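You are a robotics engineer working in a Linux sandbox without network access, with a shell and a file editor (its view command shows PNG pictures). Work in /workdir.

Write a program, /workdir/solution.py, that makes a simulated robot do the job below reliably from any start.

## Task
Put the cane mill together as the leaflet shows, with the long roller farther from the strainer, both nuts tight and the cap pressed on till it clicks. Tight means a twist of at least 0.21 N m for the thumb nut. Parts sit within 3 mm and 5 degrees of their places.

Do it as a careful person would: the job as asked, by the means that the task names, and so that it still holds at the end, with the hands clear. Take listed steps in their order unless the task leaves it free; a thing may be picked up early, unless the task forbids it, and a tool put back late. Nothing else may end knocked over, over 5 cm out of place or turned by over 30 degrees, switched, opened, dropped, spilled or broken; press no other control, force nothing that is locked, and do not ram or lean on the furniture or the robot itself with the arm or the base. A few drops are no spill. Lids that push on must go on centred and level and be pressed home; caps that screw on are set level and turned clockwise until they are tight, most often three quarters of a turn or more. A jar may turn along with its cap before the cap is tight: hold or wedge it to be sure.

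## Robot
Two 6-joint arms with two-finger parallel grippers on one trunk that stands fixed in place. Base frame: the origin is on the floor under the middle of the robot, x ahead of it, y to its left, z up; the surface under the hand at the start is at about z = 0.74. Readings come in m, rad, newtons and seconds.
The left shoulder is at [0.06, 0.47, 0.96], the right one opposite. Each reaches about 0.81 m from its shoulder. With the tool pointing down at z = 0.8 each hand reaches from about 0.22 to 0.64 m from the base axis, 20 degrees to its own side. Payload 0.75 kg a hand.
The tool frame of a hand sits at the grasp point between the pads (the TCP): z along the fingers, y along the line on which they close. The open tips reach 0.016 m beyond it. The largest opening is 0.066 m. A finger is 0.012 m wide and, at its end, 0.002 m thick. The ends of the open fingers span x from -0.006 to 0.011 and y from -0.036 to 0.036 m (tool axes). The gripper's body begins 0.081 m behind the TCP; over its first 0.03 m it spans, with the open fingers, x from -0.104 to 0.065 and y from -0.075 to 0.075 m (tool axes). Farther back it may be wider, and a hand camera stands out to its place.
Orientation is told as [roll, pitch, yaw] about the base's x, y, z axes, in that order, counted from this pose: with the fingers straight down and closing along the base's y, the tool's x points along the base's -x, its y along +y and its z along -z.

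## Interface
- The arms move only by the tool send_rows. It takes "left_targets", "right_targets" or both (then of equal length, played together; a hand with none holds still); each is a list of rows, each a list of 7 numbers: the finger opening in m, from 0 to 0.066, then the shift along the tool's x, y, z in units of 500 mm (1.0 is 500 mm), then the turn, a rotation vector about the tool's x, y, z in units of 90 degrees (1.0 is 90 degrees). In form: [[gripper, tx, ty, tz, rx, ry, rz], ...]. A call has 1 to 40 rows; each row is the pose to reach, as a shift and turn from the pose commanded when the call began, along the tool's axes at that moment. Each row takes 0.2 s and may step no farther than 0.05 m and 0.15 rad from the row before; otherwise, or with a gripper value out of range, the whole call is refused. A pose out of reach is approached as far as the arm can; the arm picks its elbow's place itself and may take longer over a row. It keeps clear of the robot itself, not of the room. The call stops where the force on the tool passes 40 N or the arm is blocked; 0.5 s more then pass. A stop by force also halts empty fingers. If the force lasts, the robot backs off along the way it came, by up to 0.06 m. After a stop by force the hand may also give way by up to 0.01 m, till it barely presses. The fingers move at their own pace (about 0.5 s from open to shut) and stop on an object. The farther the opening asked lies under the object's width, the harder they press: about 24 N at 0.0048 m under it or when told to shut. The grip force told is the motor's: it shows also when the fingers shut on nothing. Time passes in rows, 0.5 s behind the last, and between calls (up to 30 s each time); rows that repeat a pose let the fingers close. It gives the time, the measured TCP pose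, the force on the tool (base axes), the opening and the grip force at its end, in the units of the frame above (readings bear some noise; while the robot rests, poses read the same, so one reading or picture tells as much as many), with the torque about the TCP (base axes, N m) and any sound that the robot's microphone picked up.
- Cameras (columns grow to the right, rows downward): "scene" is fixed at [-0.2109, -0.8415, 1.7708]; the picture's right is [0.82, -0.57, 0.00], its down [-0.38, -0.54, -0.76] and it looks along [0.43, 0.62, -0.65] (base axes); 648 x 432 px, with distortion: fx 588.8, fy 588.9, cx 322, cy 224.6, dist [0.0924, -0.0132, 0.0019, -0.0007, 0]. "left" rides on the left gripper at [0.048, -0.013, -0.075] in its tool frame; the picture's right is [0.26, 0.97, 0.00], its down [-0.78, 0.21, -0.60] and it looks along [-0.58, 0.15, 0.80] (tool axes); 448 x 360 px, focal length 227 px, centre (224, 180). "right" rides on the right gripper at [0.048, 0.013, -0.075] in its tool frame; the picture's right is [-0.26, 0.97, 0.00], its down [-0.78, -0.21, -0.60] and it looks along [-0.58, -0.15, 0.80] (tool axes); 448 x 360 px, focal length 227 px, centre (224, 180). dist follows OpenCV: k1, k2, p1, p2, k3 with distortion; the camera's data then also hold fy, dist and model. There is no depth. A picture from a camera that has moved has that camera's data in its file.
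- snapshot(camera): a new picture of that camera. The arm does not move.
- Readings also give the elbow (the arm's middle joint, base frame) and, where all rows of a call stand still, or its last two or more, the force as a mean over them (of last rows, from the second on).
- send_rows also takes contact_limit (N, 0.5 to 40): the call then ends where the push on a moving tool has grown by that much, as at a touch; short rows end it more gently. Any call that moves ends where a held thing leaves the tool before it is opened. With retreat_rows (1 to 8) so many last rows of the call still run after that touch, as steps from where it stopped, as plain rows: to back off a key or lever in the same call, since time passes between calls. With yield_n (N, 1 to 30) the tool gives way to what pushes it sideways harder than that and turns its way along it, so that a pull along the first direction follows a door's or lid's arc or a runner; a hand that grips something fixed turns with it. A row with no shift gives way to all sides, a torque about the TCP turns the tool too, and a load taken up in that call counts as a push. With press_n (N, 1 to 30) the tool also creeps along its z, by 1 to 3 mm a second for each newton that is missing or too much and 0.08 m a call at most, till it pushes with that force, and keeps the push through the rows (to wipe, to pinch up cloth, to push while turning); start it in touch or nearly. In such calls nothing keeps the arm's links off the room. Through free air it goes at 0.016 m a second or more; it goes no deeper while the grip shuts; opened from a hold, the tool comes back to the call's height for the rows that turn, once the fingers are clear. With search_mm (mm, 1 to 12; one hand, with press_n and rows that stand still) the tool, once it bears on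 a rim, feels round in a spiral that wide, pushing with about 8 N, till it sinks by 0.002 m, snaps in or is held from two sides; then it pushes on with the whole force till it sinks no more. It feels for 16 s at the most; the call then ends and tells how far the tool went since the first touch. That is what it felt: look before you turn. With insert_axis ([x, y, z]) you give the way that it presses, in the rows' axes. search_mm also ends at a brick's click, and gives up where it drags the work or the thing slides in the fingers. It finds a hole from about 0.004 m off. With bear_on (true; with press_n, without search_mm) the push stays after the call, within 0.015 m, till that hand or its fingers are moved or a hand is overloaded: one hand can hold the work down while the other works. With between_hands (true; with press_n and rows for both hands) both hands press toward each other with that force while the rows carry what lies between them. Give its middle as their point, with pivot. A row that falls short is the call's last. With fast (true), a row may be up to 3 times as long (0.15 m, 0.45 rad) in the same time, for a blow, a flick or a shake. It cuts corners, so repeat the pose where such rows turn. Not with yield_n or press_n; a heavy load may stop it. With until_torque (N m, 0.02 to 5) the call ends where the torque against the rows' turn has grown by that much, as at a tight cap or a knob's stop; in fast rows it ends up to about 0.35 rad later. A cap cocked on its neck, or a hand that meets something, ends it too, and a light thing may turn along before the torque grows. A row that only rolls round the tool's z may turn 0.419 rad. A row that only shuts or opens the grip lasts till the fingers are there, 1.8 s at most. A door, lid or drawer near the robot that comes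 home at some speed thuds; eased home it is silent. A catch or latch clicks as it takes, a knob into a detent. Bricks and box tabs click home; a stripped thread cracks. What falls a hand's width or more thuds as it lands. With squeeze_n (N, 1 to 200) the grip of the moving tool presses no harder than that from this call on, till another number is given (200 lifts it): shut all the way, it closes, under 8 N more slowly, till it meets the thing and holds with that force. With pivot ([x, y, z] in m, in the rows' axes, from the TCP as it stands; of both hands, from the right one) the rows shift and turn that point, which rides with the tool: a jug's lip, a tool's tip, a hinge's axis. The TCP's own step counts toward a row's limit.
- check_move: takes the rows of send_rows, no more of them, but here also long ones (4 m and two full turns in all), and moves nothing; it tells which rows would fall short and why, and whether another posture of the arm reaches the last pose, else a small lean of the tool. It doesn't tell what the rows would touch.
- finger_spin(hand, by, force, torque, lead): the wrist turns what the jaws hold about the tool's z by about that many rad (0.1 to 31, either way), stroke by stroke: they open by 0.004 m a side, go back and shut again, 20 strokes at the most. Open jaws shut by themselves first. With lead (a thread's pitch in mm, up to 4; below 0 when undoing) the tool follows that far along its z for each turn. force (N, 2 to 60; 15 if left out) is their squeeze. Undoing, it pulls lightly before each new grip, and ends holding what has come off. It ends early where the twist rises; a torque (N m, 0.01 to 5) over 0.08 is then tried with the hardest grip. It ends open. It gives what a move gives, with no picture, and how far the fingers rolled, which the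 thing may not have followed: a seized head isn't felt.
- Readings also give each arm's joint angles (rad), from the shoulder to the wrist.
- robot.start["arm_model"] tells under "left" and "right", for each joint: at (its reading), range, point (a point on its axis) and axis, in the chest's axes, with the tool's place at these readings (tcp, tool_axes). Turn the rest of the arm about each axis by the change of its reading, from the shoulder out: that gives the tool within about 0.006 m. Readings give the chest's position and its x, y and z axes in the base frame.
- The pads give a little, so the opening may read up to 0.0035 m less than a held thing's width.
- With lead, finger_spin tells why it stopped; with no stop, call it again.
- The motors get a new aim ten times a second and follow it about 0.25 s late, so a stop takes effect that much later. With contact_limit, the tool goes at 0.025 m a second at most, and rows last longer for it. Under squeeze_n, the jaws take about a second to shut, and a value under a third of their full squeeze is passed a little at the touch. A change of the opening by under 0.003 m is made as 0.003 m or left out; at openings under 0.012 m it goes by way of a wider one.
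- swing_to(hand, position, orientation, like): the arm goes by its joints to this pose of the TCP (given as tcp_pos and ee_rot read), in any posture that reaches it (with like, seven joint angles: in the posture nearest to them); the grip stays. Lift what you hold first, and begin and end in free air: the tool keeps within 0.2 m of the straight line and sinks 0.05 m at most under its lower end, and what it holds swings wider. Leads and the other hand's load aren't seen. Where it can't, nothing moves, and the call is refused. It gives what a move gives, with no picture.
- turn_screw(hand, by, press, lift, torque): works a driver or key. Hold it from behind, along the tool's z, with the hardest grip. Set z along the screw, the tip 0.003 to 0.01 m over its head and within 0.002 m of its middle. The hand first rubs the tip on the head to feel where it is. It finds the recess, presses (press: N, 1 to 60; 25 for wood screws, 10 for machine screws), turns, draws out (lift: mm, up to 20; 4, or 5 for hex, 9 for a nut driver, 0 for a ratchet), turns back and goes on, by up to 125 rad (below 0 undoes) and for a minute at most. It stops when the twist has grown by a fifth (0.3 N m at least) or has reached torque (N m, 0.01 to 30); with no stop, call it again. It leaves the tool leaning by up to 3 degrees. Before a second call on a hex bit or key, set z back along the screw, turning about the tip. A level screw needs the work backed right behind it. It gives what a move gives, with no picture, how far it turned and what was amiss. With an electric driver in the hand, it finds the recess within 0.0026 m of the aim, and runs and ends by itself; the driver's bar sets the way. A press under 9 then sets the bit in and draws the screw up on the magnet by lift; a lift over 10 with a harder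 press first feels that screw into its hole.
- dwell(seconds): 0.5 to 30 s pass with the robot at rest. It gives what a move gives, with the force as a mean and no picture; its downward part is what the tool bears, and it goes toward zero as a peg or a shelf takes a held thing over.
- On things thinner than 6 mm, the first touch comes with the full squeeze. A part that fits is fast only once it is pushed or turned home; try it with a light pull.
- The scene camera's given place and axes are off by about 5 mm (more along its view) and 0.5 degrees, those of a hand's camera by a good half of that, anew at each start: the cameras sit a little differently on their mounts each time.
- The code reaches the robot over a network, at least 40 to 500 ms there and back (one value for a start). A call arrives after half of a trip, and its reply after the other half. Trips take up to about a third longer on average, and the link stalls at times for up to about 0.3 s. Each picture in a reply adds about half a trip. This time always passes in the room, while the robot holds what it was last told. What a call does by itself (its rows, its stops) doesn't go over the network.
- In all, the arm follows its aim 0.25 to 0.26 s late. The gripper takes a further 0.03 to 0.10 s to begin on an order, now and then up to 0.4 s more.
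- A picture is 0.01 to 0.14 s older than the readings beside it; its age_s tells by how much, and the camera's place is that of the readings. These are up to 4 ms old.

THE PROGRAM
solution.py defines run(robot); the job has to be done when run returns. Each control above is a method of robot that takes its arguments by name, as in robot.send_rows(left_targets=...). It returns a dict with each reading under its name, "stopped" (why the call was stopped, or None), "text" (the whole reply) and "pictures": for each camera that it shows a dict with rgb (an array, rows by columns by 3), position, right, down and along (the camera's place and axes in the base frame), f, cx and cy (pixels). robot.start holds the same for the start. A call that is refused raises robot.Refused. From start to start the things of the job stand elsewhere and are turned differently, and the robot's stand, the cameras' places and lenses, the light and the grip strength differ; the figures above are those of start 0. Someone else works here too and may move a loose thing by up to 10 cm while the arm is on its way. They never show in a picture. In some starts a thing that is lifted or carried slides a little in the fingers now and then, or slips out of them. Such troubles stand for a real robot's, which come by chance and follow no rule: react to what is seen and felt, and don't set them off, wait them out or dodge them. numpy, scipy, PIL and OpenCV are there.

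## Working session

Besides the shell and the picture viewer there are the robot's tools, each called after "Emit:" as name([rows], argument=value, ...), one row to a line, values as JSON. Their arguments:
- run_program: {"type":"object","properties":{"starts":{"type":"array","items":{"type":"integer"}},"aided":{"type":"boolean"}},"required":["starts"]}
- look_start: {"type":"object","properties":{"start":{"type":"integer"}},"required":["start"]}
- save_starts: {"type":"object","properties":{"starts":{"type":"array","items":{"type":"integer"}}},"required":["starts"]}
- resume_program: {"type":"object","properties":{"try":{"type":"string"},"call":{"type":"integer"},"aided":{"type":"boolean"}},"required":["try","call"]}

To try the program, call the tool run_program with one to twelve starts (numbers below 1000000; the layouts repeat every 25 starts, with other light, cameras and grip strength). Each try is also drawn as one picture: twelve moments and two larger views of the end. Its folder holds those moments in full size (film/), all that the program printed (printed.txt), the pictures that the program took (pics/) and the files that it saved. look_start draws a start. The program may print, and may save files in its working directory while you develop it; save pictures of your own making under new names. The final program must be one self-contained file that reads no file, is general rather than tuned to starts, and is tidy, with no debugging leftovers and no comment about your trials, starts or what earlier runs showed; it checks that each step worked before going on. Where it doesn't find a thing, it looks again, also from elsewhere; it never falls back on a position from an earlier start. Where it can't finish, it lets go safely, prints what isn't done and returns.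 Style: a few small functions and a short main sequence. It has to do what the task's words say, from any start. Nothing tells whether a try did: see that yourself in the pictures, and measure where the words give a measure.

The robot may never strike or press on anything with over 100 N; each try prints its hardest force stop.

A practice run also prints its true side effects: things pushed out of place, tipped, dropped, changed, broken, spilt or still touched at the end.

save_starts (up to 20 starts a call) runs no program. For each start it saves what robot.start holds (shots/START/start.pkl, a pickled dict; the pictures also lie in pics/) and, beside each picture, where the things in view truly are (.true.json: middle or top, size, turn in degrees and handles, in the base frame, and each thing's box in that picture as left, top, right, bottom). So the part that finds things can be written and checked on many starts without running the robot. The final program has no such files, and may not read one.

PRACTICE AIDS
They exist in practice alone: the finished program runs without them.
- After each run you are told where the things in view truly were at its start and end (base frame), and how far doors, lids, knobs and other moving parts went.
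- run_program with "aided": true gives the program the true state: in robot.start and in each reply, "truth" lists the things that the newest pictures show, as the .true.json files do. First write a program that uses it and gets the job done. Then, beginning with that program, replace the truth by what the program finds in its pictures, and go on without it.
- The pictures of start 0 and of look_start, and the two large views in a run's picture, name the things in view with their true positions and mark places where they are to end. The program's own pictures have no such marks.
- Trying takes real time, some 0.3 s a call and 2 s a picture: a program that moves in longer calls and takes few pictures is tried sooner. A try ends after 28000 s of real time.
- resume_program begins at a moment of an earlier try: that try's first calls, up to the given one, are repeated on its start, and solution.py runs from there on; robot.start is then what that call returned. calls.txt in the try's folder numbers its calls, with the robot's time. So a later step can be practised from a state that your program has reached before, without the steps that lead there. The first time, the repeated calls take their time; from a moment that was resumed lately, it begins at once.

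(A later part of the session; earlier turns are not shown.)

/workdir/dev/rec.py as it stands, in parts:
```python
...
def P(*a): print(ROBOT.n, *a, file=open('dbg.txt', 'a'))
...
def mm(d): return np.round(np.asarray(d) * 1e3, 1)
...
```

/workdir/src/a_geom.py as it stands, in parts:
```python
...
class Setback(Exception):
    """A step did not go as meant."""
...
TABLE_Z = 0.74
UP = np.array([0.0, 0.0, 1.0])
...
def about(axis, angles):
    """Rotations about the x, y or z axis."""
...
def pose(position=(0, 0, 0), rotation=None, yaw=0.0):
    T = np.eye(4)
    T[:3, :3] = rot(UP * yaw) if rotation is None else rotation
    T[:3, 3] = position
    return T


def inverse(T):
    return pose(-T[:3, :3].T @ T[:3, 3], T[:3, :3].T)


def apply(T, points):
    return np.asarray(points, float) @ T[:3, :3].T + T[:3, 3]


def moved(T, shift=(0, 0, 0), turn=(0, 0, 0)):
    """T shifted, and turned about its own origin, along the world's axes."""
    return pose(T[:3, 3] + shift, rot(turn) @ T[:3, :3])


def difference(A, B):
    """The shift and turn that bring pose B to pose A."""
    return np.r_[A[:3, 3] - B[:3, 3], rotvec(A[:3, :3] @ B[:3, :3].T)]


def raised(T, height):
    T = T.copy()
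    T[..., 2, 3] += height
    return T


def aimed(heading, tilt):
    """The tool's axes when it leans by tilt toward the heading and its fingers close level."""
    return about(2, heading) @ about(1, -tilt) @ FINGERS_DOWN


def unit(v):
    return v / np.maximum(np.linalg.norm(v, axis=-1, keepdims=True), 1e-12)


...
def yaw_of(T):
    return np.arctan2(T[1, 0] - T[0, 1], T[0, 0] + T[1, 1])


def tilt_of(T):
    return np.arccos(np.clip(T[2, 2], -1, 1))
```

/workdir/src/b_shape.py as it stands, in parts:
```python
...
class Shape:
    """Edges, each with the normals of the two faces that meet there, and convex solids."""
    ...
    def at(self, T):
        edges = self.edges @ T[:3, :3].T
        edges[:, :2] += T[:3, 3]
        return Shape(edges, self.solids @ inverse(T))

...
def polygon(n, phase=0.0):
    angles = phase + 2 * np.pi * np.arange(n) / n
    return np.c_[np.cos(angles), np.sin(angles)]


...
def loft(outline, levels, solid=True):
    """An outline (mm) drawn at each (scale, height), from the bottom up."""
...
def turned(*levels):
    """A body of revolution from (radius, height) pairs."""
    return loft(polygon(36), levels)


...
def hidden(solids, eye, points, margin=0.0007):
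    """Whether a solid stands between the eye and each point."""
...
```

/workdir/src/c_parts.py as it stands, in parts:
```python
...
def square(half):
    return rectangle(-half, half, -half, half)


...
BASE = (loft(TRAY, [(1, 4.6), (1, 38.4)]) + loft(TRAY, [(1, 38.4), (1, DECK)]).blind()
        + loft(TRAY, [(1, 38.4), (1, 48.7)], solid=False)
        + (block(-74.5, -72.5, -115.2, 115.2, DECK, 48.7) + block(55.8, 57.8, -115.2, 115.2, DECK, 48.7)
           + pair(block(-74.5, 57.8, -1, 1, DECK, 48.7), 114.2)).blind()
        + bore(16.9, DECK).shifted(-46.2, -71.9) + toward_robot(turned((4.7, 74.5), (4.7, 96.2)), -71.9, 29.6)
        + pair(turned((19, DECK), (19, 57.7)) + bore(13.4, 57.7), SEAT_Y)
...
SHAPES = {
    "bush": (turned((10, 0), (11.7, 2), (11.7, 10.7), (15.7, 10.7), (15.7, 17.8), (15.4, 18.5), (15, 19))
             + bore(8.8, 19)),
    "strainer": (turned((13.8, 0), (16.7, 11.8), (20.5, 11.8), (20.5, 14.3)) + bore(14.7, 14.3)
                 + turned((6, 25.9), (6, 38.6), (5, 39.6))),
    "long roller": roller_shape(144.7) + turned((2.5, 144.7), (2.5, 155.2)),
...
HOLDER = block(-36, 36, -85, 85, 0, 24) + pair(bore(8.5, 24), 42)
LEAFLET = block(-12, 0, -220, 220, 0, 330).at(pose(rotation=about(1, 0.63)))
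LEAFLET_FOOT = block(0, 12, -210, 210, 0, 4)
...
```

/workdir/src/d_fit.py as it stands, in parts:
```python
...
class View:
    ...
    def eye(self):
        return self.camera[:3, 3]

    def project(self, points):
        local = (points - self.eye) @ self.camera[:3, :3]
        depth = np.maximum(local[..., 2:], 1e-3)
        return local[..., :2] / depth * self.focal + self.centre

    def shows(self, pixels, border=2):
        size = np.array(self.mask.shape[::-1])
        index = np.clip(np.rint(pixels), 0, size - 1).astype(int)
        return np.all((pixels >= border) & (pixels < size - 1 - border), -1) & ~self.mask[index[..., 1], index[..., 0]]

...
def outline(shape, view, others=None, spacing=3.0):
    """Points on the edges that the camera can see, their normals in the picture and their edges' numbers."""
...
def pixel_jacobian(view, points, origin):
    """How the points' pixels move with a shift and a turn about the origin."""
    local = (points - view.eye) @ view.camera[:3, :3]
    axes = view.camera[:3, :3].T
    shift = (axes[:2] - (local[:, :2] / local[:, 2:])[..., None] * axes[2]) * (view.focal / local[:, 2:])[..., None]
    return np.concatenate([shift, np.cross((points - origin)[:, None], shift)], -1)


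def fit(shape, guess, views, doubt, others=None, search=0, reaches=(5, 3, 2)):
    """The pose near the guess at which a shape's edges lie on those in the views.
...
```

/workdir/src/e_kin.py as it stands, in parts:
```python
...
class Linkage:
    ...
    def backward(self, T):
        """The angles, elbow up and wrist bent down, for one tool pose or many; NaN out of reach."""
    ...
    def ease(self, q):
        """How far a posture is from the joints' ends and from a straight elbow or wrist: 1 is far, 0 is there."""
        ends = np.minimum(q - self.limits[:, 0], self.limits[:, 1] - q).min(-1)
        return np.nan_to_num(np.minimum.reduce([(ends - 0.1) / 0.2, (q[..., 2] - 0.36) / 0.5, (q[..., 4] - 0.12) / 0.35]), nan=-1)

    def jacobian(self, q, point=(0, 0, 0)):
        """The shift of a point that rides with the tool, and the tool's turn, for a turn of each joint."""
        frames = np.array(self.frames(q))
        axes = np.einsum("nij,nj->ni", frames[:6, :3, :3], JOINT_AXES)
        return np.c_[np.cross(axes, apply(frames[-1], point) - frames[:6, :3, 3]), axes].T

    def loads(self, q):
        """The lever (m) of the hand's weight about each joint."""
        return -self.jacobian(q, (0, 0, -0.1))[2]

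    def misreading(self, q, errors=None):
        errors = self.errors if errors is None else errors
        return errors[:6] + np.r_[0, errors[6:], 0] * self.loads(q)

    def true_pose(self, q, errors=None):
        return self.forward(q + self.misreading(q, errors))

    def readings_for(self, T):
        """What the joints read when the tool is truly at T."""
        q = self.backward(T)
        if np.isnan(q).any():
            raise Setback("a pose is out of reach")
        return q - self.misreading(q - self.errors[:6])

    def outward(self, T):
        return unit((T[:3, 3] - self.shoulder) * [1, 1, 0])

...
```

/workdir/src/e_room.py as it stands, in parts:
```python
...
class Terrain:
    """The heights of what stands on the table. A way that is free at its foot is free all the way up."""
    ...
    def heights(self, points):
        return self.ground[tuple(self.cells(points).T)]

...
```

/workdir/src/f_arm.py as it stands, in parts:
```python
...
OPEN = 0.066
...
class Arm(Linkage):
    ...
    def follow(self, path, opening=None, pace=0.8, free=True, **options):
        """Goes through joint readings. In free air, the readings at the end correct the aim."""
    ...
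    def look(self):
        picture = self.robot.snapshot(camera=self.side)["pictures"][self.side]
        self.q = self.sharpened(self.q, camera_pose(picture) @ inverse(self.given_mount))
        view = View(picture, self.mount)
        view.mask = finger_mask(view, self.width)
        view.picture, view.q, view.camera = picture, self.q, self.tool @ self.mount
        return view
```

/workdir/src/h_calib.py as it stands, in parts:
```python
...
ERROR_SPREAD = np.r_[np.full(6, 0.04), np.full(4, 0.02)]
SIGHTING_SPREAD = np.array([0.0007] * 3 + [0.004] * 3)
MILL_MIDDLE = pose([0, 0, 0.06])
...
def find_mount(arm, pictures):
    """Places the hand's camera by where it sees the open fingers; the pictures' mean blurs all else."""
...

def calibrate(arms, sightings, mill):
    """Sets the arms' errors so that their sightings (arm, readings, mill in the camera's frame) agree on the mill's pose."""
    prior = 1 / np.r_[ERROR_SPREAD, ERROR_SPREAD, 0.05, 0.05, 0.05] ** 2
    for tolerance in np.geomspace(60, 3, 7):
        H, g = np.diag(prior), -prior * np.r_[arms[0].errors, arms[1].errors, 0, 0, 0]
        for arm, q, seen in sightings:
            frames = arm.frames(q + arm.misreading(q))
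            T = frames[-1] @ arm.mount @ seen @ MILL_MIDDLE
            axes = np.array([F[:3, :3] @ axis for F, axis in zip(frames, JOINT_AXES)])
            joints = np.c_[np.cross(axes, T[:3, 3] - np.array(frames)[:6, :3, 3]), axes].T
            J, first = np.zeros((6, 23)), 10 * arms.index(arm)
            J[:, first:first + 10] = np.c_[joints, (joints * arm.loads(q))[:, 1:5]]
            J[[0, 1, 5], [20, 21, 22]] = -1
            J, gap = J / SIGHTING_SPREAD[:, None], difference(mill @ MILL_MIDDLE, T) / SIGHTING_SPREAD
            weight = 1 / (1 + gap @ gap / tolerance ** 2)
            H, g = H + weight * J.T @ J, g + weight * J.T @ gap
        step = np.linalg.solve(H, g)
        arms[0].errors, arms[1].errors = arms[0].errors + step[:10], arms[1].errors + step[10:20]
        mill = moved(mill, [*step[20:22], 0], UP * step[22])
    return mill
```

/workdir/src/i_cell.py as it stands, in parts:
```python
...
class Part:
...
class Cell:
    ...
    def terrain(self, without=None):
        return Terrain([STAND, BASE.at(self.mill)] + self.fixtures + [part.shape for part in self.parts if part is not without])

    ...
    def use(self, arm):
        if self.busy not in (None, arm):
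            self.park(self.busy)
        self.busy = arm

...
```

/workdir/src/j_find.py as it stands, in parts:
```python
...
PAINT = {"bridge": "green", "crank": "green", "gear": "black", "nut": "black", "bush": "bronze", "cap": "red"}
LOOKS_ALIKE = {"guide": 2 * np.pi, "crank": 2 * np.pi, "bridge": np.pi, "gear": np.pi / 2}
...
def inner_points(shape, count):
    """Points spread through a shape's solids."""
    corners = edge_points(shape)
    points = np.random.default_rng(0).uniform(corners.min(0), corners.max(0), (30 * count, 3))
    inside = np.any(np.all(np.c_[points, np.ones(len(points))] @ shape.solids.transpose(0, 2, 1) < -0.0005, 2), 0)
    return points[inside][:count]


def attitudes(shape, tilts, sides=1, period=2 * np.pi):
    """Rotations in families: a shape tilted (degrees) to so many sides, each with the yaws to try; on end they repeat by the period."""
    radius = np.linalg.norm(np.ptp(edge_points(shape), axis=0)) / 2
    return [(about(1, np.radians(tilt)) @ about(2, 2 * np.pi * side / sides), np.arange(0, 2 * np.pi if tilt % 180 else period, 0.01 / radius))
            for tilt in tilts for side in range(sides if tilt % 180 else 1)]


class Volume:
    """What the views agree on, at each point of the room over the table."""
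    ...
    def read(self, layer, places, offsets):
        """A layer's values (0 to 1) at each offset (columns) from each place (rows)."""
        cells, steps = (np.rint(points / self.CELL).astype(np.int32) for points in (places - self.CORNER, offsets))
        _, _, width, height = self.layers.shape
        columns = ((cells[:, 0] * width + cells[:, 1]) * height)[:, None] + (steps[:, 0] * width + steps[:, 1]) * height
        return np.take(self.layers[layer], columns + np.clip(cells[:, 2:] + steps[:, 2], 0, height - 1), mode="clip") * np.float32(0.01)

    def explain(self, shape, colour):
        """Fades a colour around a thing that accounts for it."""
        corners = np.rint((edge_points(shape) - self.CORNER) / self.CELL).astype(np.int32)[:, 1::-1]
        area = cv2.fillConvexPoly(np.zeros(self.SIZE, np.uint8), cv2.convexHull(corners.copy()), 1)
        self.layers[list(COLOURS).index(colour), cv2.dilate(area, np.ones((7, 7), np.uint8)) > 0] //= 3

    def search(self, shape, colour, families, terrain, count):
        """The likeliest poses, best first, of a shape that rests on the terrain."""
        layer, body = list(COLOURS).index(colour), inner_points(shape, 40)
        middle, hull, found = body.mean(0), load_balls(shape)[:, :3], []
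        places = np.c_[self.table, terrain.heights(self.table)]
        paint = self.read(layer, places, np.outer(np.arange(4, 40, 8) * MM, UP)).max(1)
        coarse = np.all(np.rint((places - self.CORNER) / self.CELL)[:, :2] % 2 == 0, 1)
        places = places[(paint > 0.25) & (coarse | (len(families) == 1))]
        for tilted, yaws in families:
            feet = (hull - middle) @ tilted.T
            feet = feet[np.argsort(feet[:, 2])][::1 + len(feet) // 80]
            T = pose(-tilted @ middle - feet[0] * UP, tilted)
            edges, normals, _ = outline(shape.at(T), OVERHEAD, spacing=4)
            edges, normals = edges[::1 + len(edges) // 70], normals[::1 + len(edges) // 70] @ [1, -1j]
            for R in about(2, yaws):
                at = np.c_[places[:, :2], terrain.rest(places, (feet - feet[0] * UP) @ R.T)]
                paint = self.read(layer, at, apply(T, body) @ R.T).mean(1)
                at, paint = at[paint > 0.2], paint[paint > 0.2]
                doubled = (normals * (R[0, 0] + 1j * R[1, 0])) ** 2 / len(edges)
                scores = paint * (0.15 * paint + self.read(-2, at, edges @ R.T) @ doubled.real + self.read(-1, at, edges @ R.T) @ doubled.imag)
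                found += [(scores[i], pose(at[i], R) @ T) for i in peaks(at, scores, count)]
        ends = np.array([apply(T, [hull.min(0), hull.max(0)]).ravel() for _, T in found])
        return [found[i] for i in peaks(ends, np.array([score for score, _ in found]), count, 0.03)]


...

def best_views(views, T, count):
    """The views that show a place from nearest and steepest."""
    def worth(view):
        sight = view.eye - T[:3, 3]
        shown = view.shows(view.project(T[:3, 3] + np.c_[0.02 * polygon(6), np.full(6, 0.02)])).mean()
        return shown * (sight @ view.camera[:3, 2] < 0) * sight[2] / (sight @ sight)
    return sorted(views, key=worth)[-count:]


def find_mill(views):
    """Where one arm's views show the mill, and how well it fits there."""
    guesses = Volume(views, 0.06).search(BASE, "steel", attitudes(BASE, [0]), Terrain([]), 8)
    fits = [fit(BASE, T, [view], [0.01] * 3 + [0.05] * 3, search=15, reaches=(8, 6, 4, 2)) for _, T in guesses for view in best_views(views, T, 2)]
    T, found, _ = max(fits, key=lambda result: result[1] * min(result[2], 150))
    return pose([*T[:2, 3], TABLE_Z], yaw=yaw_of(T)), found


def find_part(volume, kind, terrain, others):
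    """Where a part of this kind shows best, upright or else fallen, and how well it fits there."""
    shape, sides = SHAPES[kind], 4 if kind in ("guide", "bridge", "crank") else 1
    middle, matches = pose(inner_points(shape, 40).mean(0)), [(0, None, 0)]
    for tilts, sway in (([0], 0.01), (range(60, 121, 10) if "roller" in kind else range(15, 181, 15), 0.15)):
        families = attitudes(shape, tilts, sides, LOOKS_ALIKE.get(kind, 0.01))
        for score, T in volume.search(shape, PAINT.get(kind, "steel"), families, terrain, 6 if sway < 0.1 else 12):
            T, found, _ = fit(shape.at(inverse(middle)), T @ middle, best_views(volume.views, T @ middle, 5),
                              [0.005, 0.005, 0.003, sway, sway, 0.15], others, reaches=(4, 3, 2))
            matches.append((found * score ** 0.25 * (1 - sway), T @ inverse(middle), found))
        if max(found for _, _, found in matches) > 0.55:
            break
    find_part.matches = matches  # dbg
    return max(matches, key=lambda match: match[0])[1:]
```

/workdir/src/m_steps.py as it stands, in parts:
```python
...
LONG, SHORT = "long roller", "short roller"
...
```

View /workdir/v/a.png

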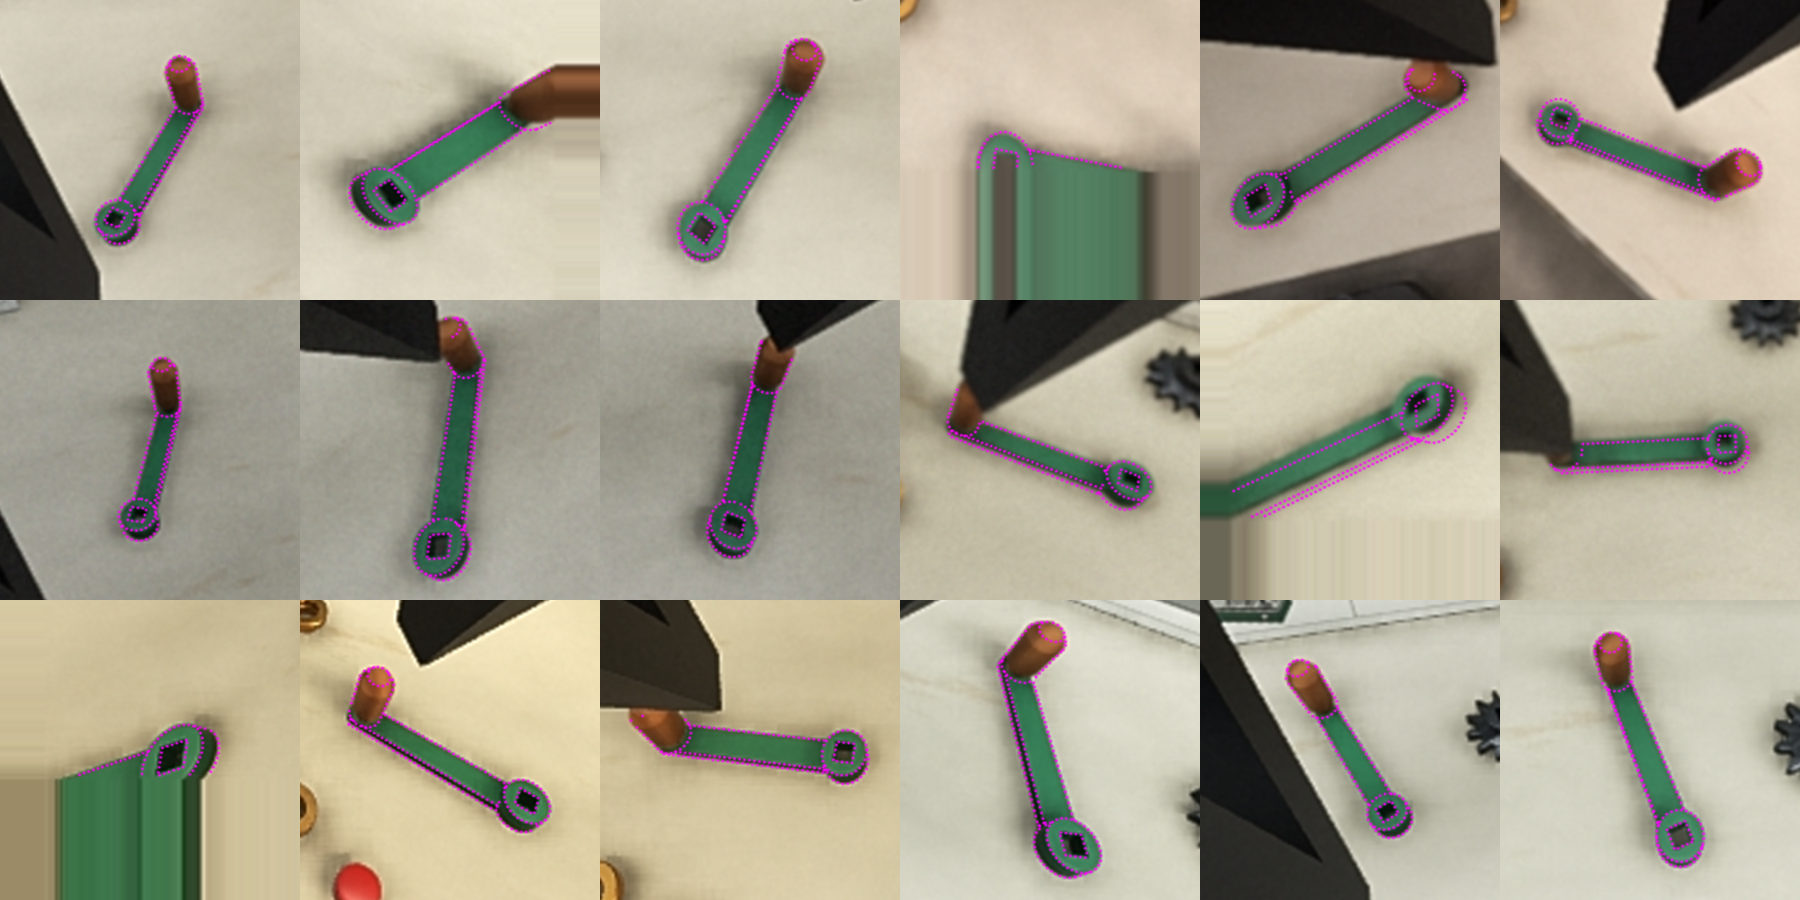

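View /workdir/v/b.png

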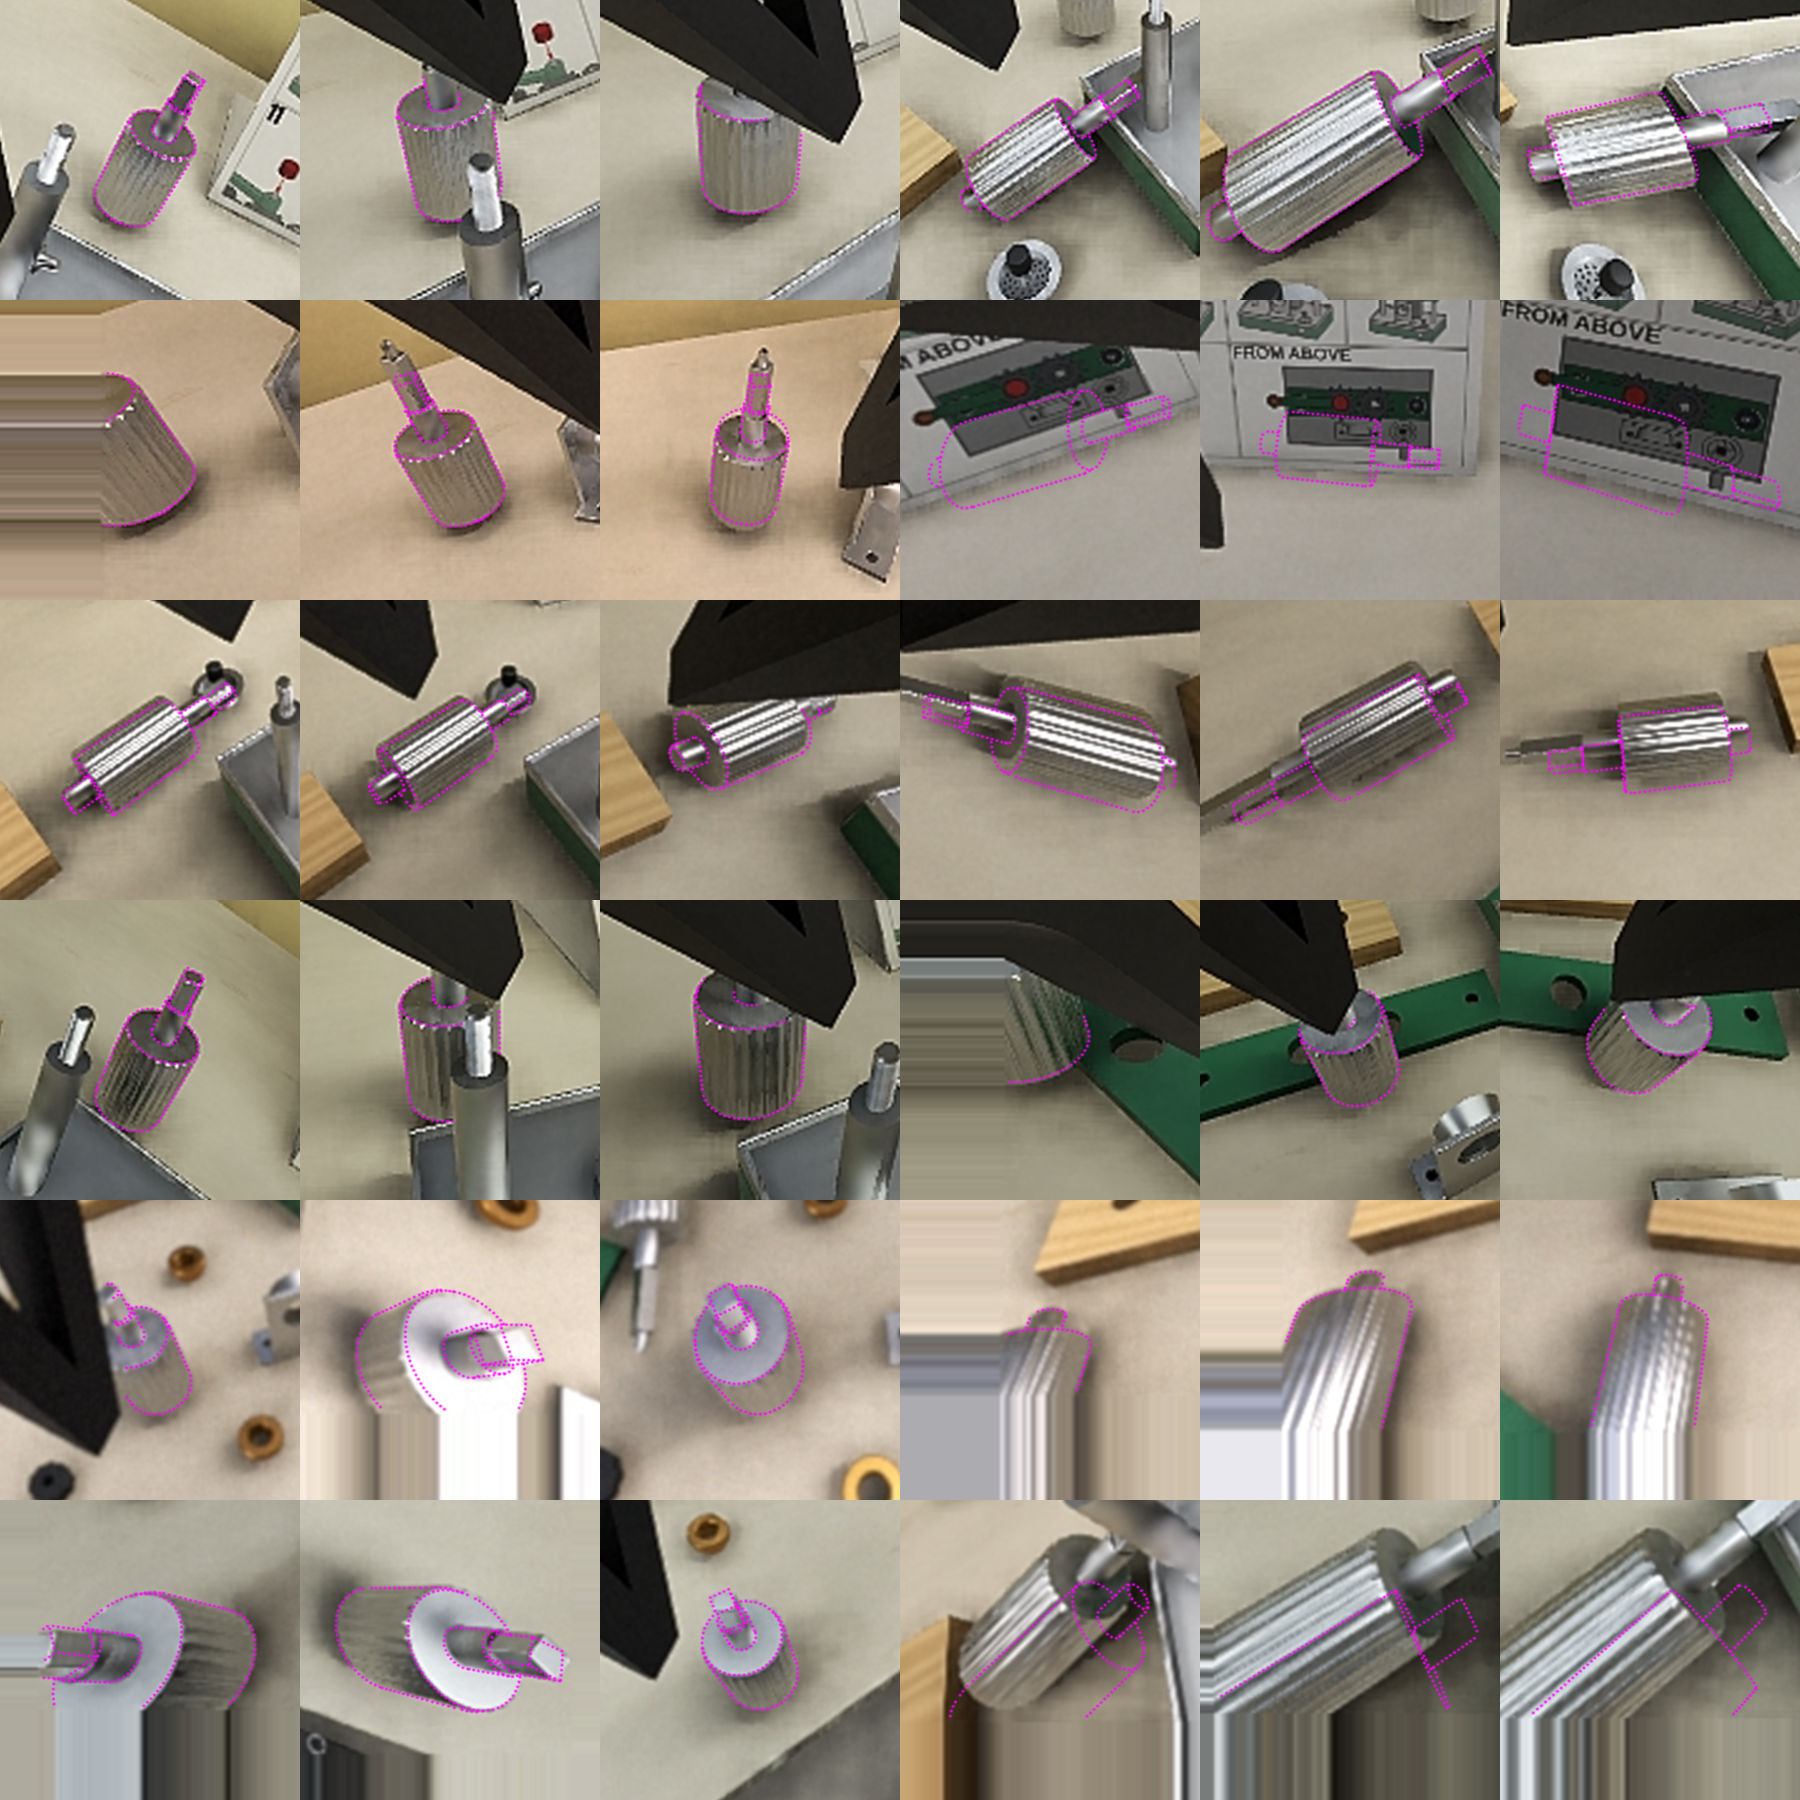

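```bash
cd /workdir && python - <<'E'
def sub(f,a,b):
    t=open(f).read(); assert a in t,(f,a); open(f,'w').write(t.replace(a,b))
f='src/h_calib.py'; t=open(f).read()
i=t.index('def calibrate')
t=t[:i]+'''def sighting(view, mill, search):
    """The mill's pose in a camera's frame, and a matrix that weighs a misfit of it; None if it shows poorly."""
    doubt = np.repeat([0.005, 0.015], 3) * (1 + search / 12)
    T, found, count = max((fit(BASE, moved(mill, turn=view.camera[:3, 2] * roll), [view], doubt, search=search, reaches=(8, 6, 4, 2)[search == 0:])
                           for roll in ((-0.06, 0, 0.06) if search > 20 else (0,))), key=lambda result: result[1])
    if found < 0.4 or count < 80:
        return None
    points, normals, _ = outline(BASE.at(T), view)
    J = np.einsum("ni,nij->nj", normals, pixel_jacobian(view, points, (T @ MILL_MIDDLE)[:3, 3])) / 2
    spread = np.linalg.inv(J.T @ J + np.eye(6)) + np.diag(SIGHTING_SPREAD ** 2)
    return view.arm, view.q, inverse(view.camera) @ T, np.linalg.inv(np.linalg.cholesky(spread))


def adjust(arms, sightings, mill):
    """Sets the arms' errors so that their sightings agree on the mill's pose, and gives that pose."""
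    prior = 1 / np.r_[ERROR_SPREAD, ERROR_SPREAD, 0.05, 0.05, 0.05] ** 2
    for tolerance in np.geomspace(60, 3, 7):
        H, g = np.diag(prior), -prior * np.r_[arms[0].errors, arms[1].errors, 0, 0, 0]
        for arm, q, seen, weights in sightings:
            T = arm.true_pose(q) @ arm.mount @ seen @ MILL_MIDDLE
            joints = arm.jacobian(q + arm.misreading(q), (arm.mount @ seen @ MILL_MIDDLE)[:3, 3])
            J, first = np.zeros((6, 23)), 10 * arms.index(arm)
            J[:, first:first + 10] = np.c_[joints, (joints * arm.loads(q))[:, 1:5]]
            J[[0, 1, 5], [20, 21, 22]] = -1
            J, gap = weights @ J, weights @ difference(mill @ MILL_MIDDLE, T)
            trust = 1 / (1 + gap @ gap / tolerance ** 2)
            H, g = H + trust * J.T @ J, g + trust * J.T @ gap
        step = np.linalg.solve(H, g)
        arms[0].errors, arms[1].errors = arms[0].errors + step[:10], arms[1].errors + step[10:20]
        mill = moved(mill, [*step[20:22], 0], UP * step[22])
    return mill


def calibrate(arms, views, mill):
    """Learns the arms' errors from their views of the mill, and gives the mill's pose."""
    for search in (42, 10, 0):
        sightings = list(filter(None, (sighting(view, mill, search) for view in views)))
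        mill = adjust(arms, sightings, mill)
        P('calib', len(sightings), 'rms', np.round([np.median(np.linalg.norm([w @ difference(mill @ MILL_MIDDLE, a.true_pose(q) @ a.mount @ z @ MILL_MIDDLE) for a, q, z, w in sightings if a is b], axis=1)) for b in arms], 1), mm(mill[:2, 3]))  # dbg
        for view in views:
            view.camera = view.arm.true_pose(view.q) @ view.arm.mount
    if any(sum(seen[0] is arm for seen in sightings) < 4 for arm in arms):
        raise Setback("the mill does not show well enough")
    return mill
'''
t=t.replace("SIGHTING_SPREAD = np.array([0.0007] * 3 + [0.004] * 3)","SIGHTING_SPREAD = np.repeat([0.0005, 0.002], 3)")
open(f,'w').write(t)
sub('src/f_arm.py','view.picture, view.q, view.camera = picture, self.q, self.tool @ self.mount','view.arm, view.picture, view.q, view.camera = self, picture, self.q, self.tool @ self.mount')
f='src/j_find.py'; t=open(f).read()
i=t.index('def best_views'); j=t.index('def find_mill')
t=t[:i]+'''def best_views(views, T, count, others=Shape()):
    """The views that show most of a place, from nearest and steepest."""
    points = T[:3, 3] + np.r_[np.c_[0.025 * polygon(6), np.zeros(6)], [0.03 * UP]]

    def worth(view):
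        sight = view.eye - T[:3, 3]
        shown = view.shows(view.project(points)) & ~hidden(others.solids, view.eye, points)
        return shown.mean() ** 2 * (sight @ view.camera[:3, 2] < 0) * sight[2] / (sight @ sight)
    return sorted(views, key=worth)[-count:]


'''+t[j:]
i=t.index('def find_part')
t=t[:i]+'''def find_fixtures(volume, mill):
    """The leaflet, which stands behind the mill, and the rollers' holder."""
    ground, fixtures = Terrain([BASE.at(mill)]), []
    behind = volume.table[volume.table[:, 0] > mill[0, 3] + 0.1]
    for score, T in volume.search(LEAFLET_FOOT, "steel", [(np.eye(3), np.arange(-0.6, 0.6, 0.03))], ground, 1, behind):
        fixtures += [LEAFLET.at(T)] * int(score > 0.12)
    free = volume.table[Terrain(fixtures).heights(volume.table) < TABLE_Z + 0.001]
    for score, T in volume.search(HOLDER, "bronze", attitudes(HOLDER, [0], period=np.pi), ground, 1, free):
        fixtures += [HOLDER.at(T)] * int(score > 0.25)
    return fixtures, free


def find_part(volume, kind, terrain, others, places, fallen):
    """Where a part of this kind shows best, upright or also fallen, and how well it fits there."""
    shape, sides = SHAPES[kind], 4 if kind in ("guide", "bridge", "crank") else 1
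    middle, matches = pose(inner_points(shape, 40).mean(0)), [(0, None, 0)]
    for tilts, sway in [([0], 0.01), (range(60, 121, 10) if "roller" in kind else range(15, 181, 15), 0.15)][:1 + fallen]:
        families = attitudes(shape, tilts, sides, LOOKS_ALIKE.get(kind, 0.01))
        for score, T in volume.search(shape, PAINT.get(kind, "steel"), families, terrain, 6 if sway < 0.1 else 14, places):
            T, found, _ = fit(shape.at(inverse(middle)), T @ middle, best_views(volume.views, T @ middle, 5, others),
                              [0.006, 0.006, 0.003, sway, sway, 0.15], others, search=4, reaches=(4, 3, 2))
            matches.append((found * score ** 0.25 * (1 - sway), T @ inverse(middle), found))
    find_part.matches = matches  # dbg
    return max(matches, key=lambda match: match[0])[1:]


def longest(rollers, views, others):
    """Which of these rollers' poses shows the long one's shaft best."""
    end = loft(square(5.1), [(1, 128), (1, 144.7)]) + turned((2.5, 144.7), (2.5, 155.2))
    return np.argmax([fit(end, T, best_views(views, T @ pose(0.13 * UP), 5, others), [0.002] * 3 + [0.01, 0.01, 0.3], others, search=2)[1]
                      for T in rollers])
'''
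t=t.replace("def search(self, shape, colour, families, terrain, count):","def search(self, shape, colour, families, terrain, count, places):")
t=t.replace("places = np.c_[self.table, terrain.heights(self.table)]","places = np.c_[places, terrain.heights(places)]")
t=t.replace('''    guesses = Volume(views, 0.06).search(BASE, "steel", attitudes(BASE, [0]), Terrain([]), 8)
''','''    volume = Volume(views, 0.06)
    guesses = volume.search(BASE, "steel", attitudes(BASE, [0]), Terrain([]), 8, volume.table[::3])
''')
t=t.replace("for _, T in guesses for view in best_views(views, T, 2)]","\n            for _, T in guesses for view in best_views(views, T, 2)]").replace("reaches=(8, 6, 4, 2)) \n","reaches=(8, 6, 4, 2))\n")
t=t.replace("    T, found, _ = max(fits, key=lambda result: result[1] * min(result[2], 150))","    T, found, _ = max(fits, key=lambda result: result[1] * min(result[2], 150), default=(pose(), 0, 0))")
open(f,'w').write(t)
E
cat > src/l_survey.py <<'E'


# ---------------------------------------------------------------- taking stock

# Where each hand looks from: its reach (m), its heading toward the middle, its tilt and its spin (degrees).
LOOKOUTS = [(0.27, 12, -5, 0), (0.27, 52, -5, 0), (0.38, 70, 3, 0), (0.38, 44, 3, 0), (0.38, 16, 3, 0), (0.5, 28, 10, 0), (0.5, 54, 14, 0),
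            (0.65, 56, 33, 170), (0.65, 34, 33, 170), (0.65, 10, 33, 170)]
# Closer views: the distance (m), the heading against the straight way, the tilt and the spin (rad).
CLOSE_VIEWS = [(0.3, 0.7, 0.25, 0.5), (0.27, 0, 0.3, 1), (0.26, 0, 0.45, 0), (0.27, 0, 0.3, -1), (0.3, -0.7, 0.25, -0.5), (0.36, 0, 0.6, 0)]
STOCK = ["bridge", "crank"] + ["gear"] * 2 + ["bush"] * 4 + ["cap", "strainer", SHORT, LONG, "guide"] + ["nut"] * 2


def look_round(cell, arm, swerve=0.0):
    views, inward = [], -np.sign(arm.shoulder[1])
    cell.use(arm)
    cell.rise(arm)
    for reach, *angles in LOOKOUTS:
        heading, tilt, spin = np.radians(angles) * [inward, 1, inward] + [swerve, 0, 0]
        place = arm.shoulder * [1, 1, 0] + about(2, heading) @ [reach, 0, CRUISE_Z]
        arm.follow([arm.readings_for(pose(place, aimed(heading, tilt) @ about(2, spin)))], OPEN, pace=0.95)
        views.append(arm.look())
    return views


def look_closely(cell, arm, target, choices=CLOSE_VIEWS):
    views, (x, y, _) = [], arm.outward(pose(target))
    cell.use(arm)
    cell.rise(arm)
    for distance, heading, tilt, spin in choices:
        axes = aimed(np.full(5, np.arctan2(y, x) + heading), tilt + 0.1 * np.arange(5)) @ about(2, spin)
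        tools = [pose(target - R @ apply(arm.mount, unit(np.array([0, -0.3, 1])) * distance), R) for R in axes]
        tools = [raised(T, max(0, cell.summit + 0.07 - T[2, 3])) for T in tools]
        for T in [T for T in tools if arm.ease(arm.backward(T)) > 0.4][:1]:
            arm.follow([arm.readings_for(T)], OPEN)
            views.append(arm.look())
    return views


def find_bearings(cell, swerve):
    """Finds the mill and learns the arms' errors from it. Gives the views taken."""
    views, sights = [], []
    for arm in cell.arms:
        mine = look_round(cell, arm, swerve)
        find_mount(arm, [view.picture for view in mine])
        views += [arm.view(view.picture, view.q) for view in mine]
        sights.append(find_mill(views[-len(mine):]))
        P('mill seen', mm(sights[-1][0][:2, 3]), mm(yaw_of(sights[-1][0])), sights[-1][1])  # dbg
    mill, found = max(sights, key=lambda sight: sight[1])
    if found < 0.4:
        raise Setback("the mill is nowhere to be seen")
    for arm in cell.arms[::-1]:
        views += look_closely(cell, arm, apply(mill, 0.05 * UP))
    cell.mill = calibrate(cell.arms, views, mill)
    return views


def identify(cell, views):
    """Finds in the views the parts that are not accounted for, the plain ones first. Gives those that fit doubtfully."""
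    volume, doubtful = Volume(views, cell.summit - TABLE_Z + 0.02), []
    volume.explain(BASE.at(cell.mill), "steel")
    if cell.table is None:
        cell.fixtures, cell.table = find_fixtures(volume, cell.mill)
    for shape, colour in [(shape, "bronze") for shape in cell.fixtures] + [(part.shape, PAINT.get(part.kind, "steel")) for part in cell.parts]:
        volume.explain(shape, colour)
    for fallen, least in ((False, 0.52), (True, 0.33)):
        for kind in sorted(cell.missing(), key=lambda kind: fallen and "roller" not in kind):
            both = {LONG, SHORT} <= set(cell.missing()) or any(part.fresh for part in cell.parts if "roller" in part.kind)
            T, found = find_part(volume, SHORT if "roller" in kind and both else kind, cell.terrain(), cell.cover(), cell.table, fallen)
            P(' found', kind, fallen, 'f %.2f' % found, T is not None and (mm(T[:3, 3]), round(np.degrees(tilt_of(T)))))  # dbg
            if found > least:
                cell.parts.append(part := Part(kind, T))
                volume.explain(part.shape, PAINT.get(kind, "steel"))
                doubtful += [part] * (found < 0.5)
    rollers = [part for part in cell.parts if "roller" in part.kind and part.fresh]
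    if len(rollers) == 2:
        long = longest([part.pose for part in rollers], views, BASE.at(cell.mill))
        rollers[long].kind, rollers[1 - long].kind = LONG, SHORT
    return doubtful
E
```

```text
(no output)
```

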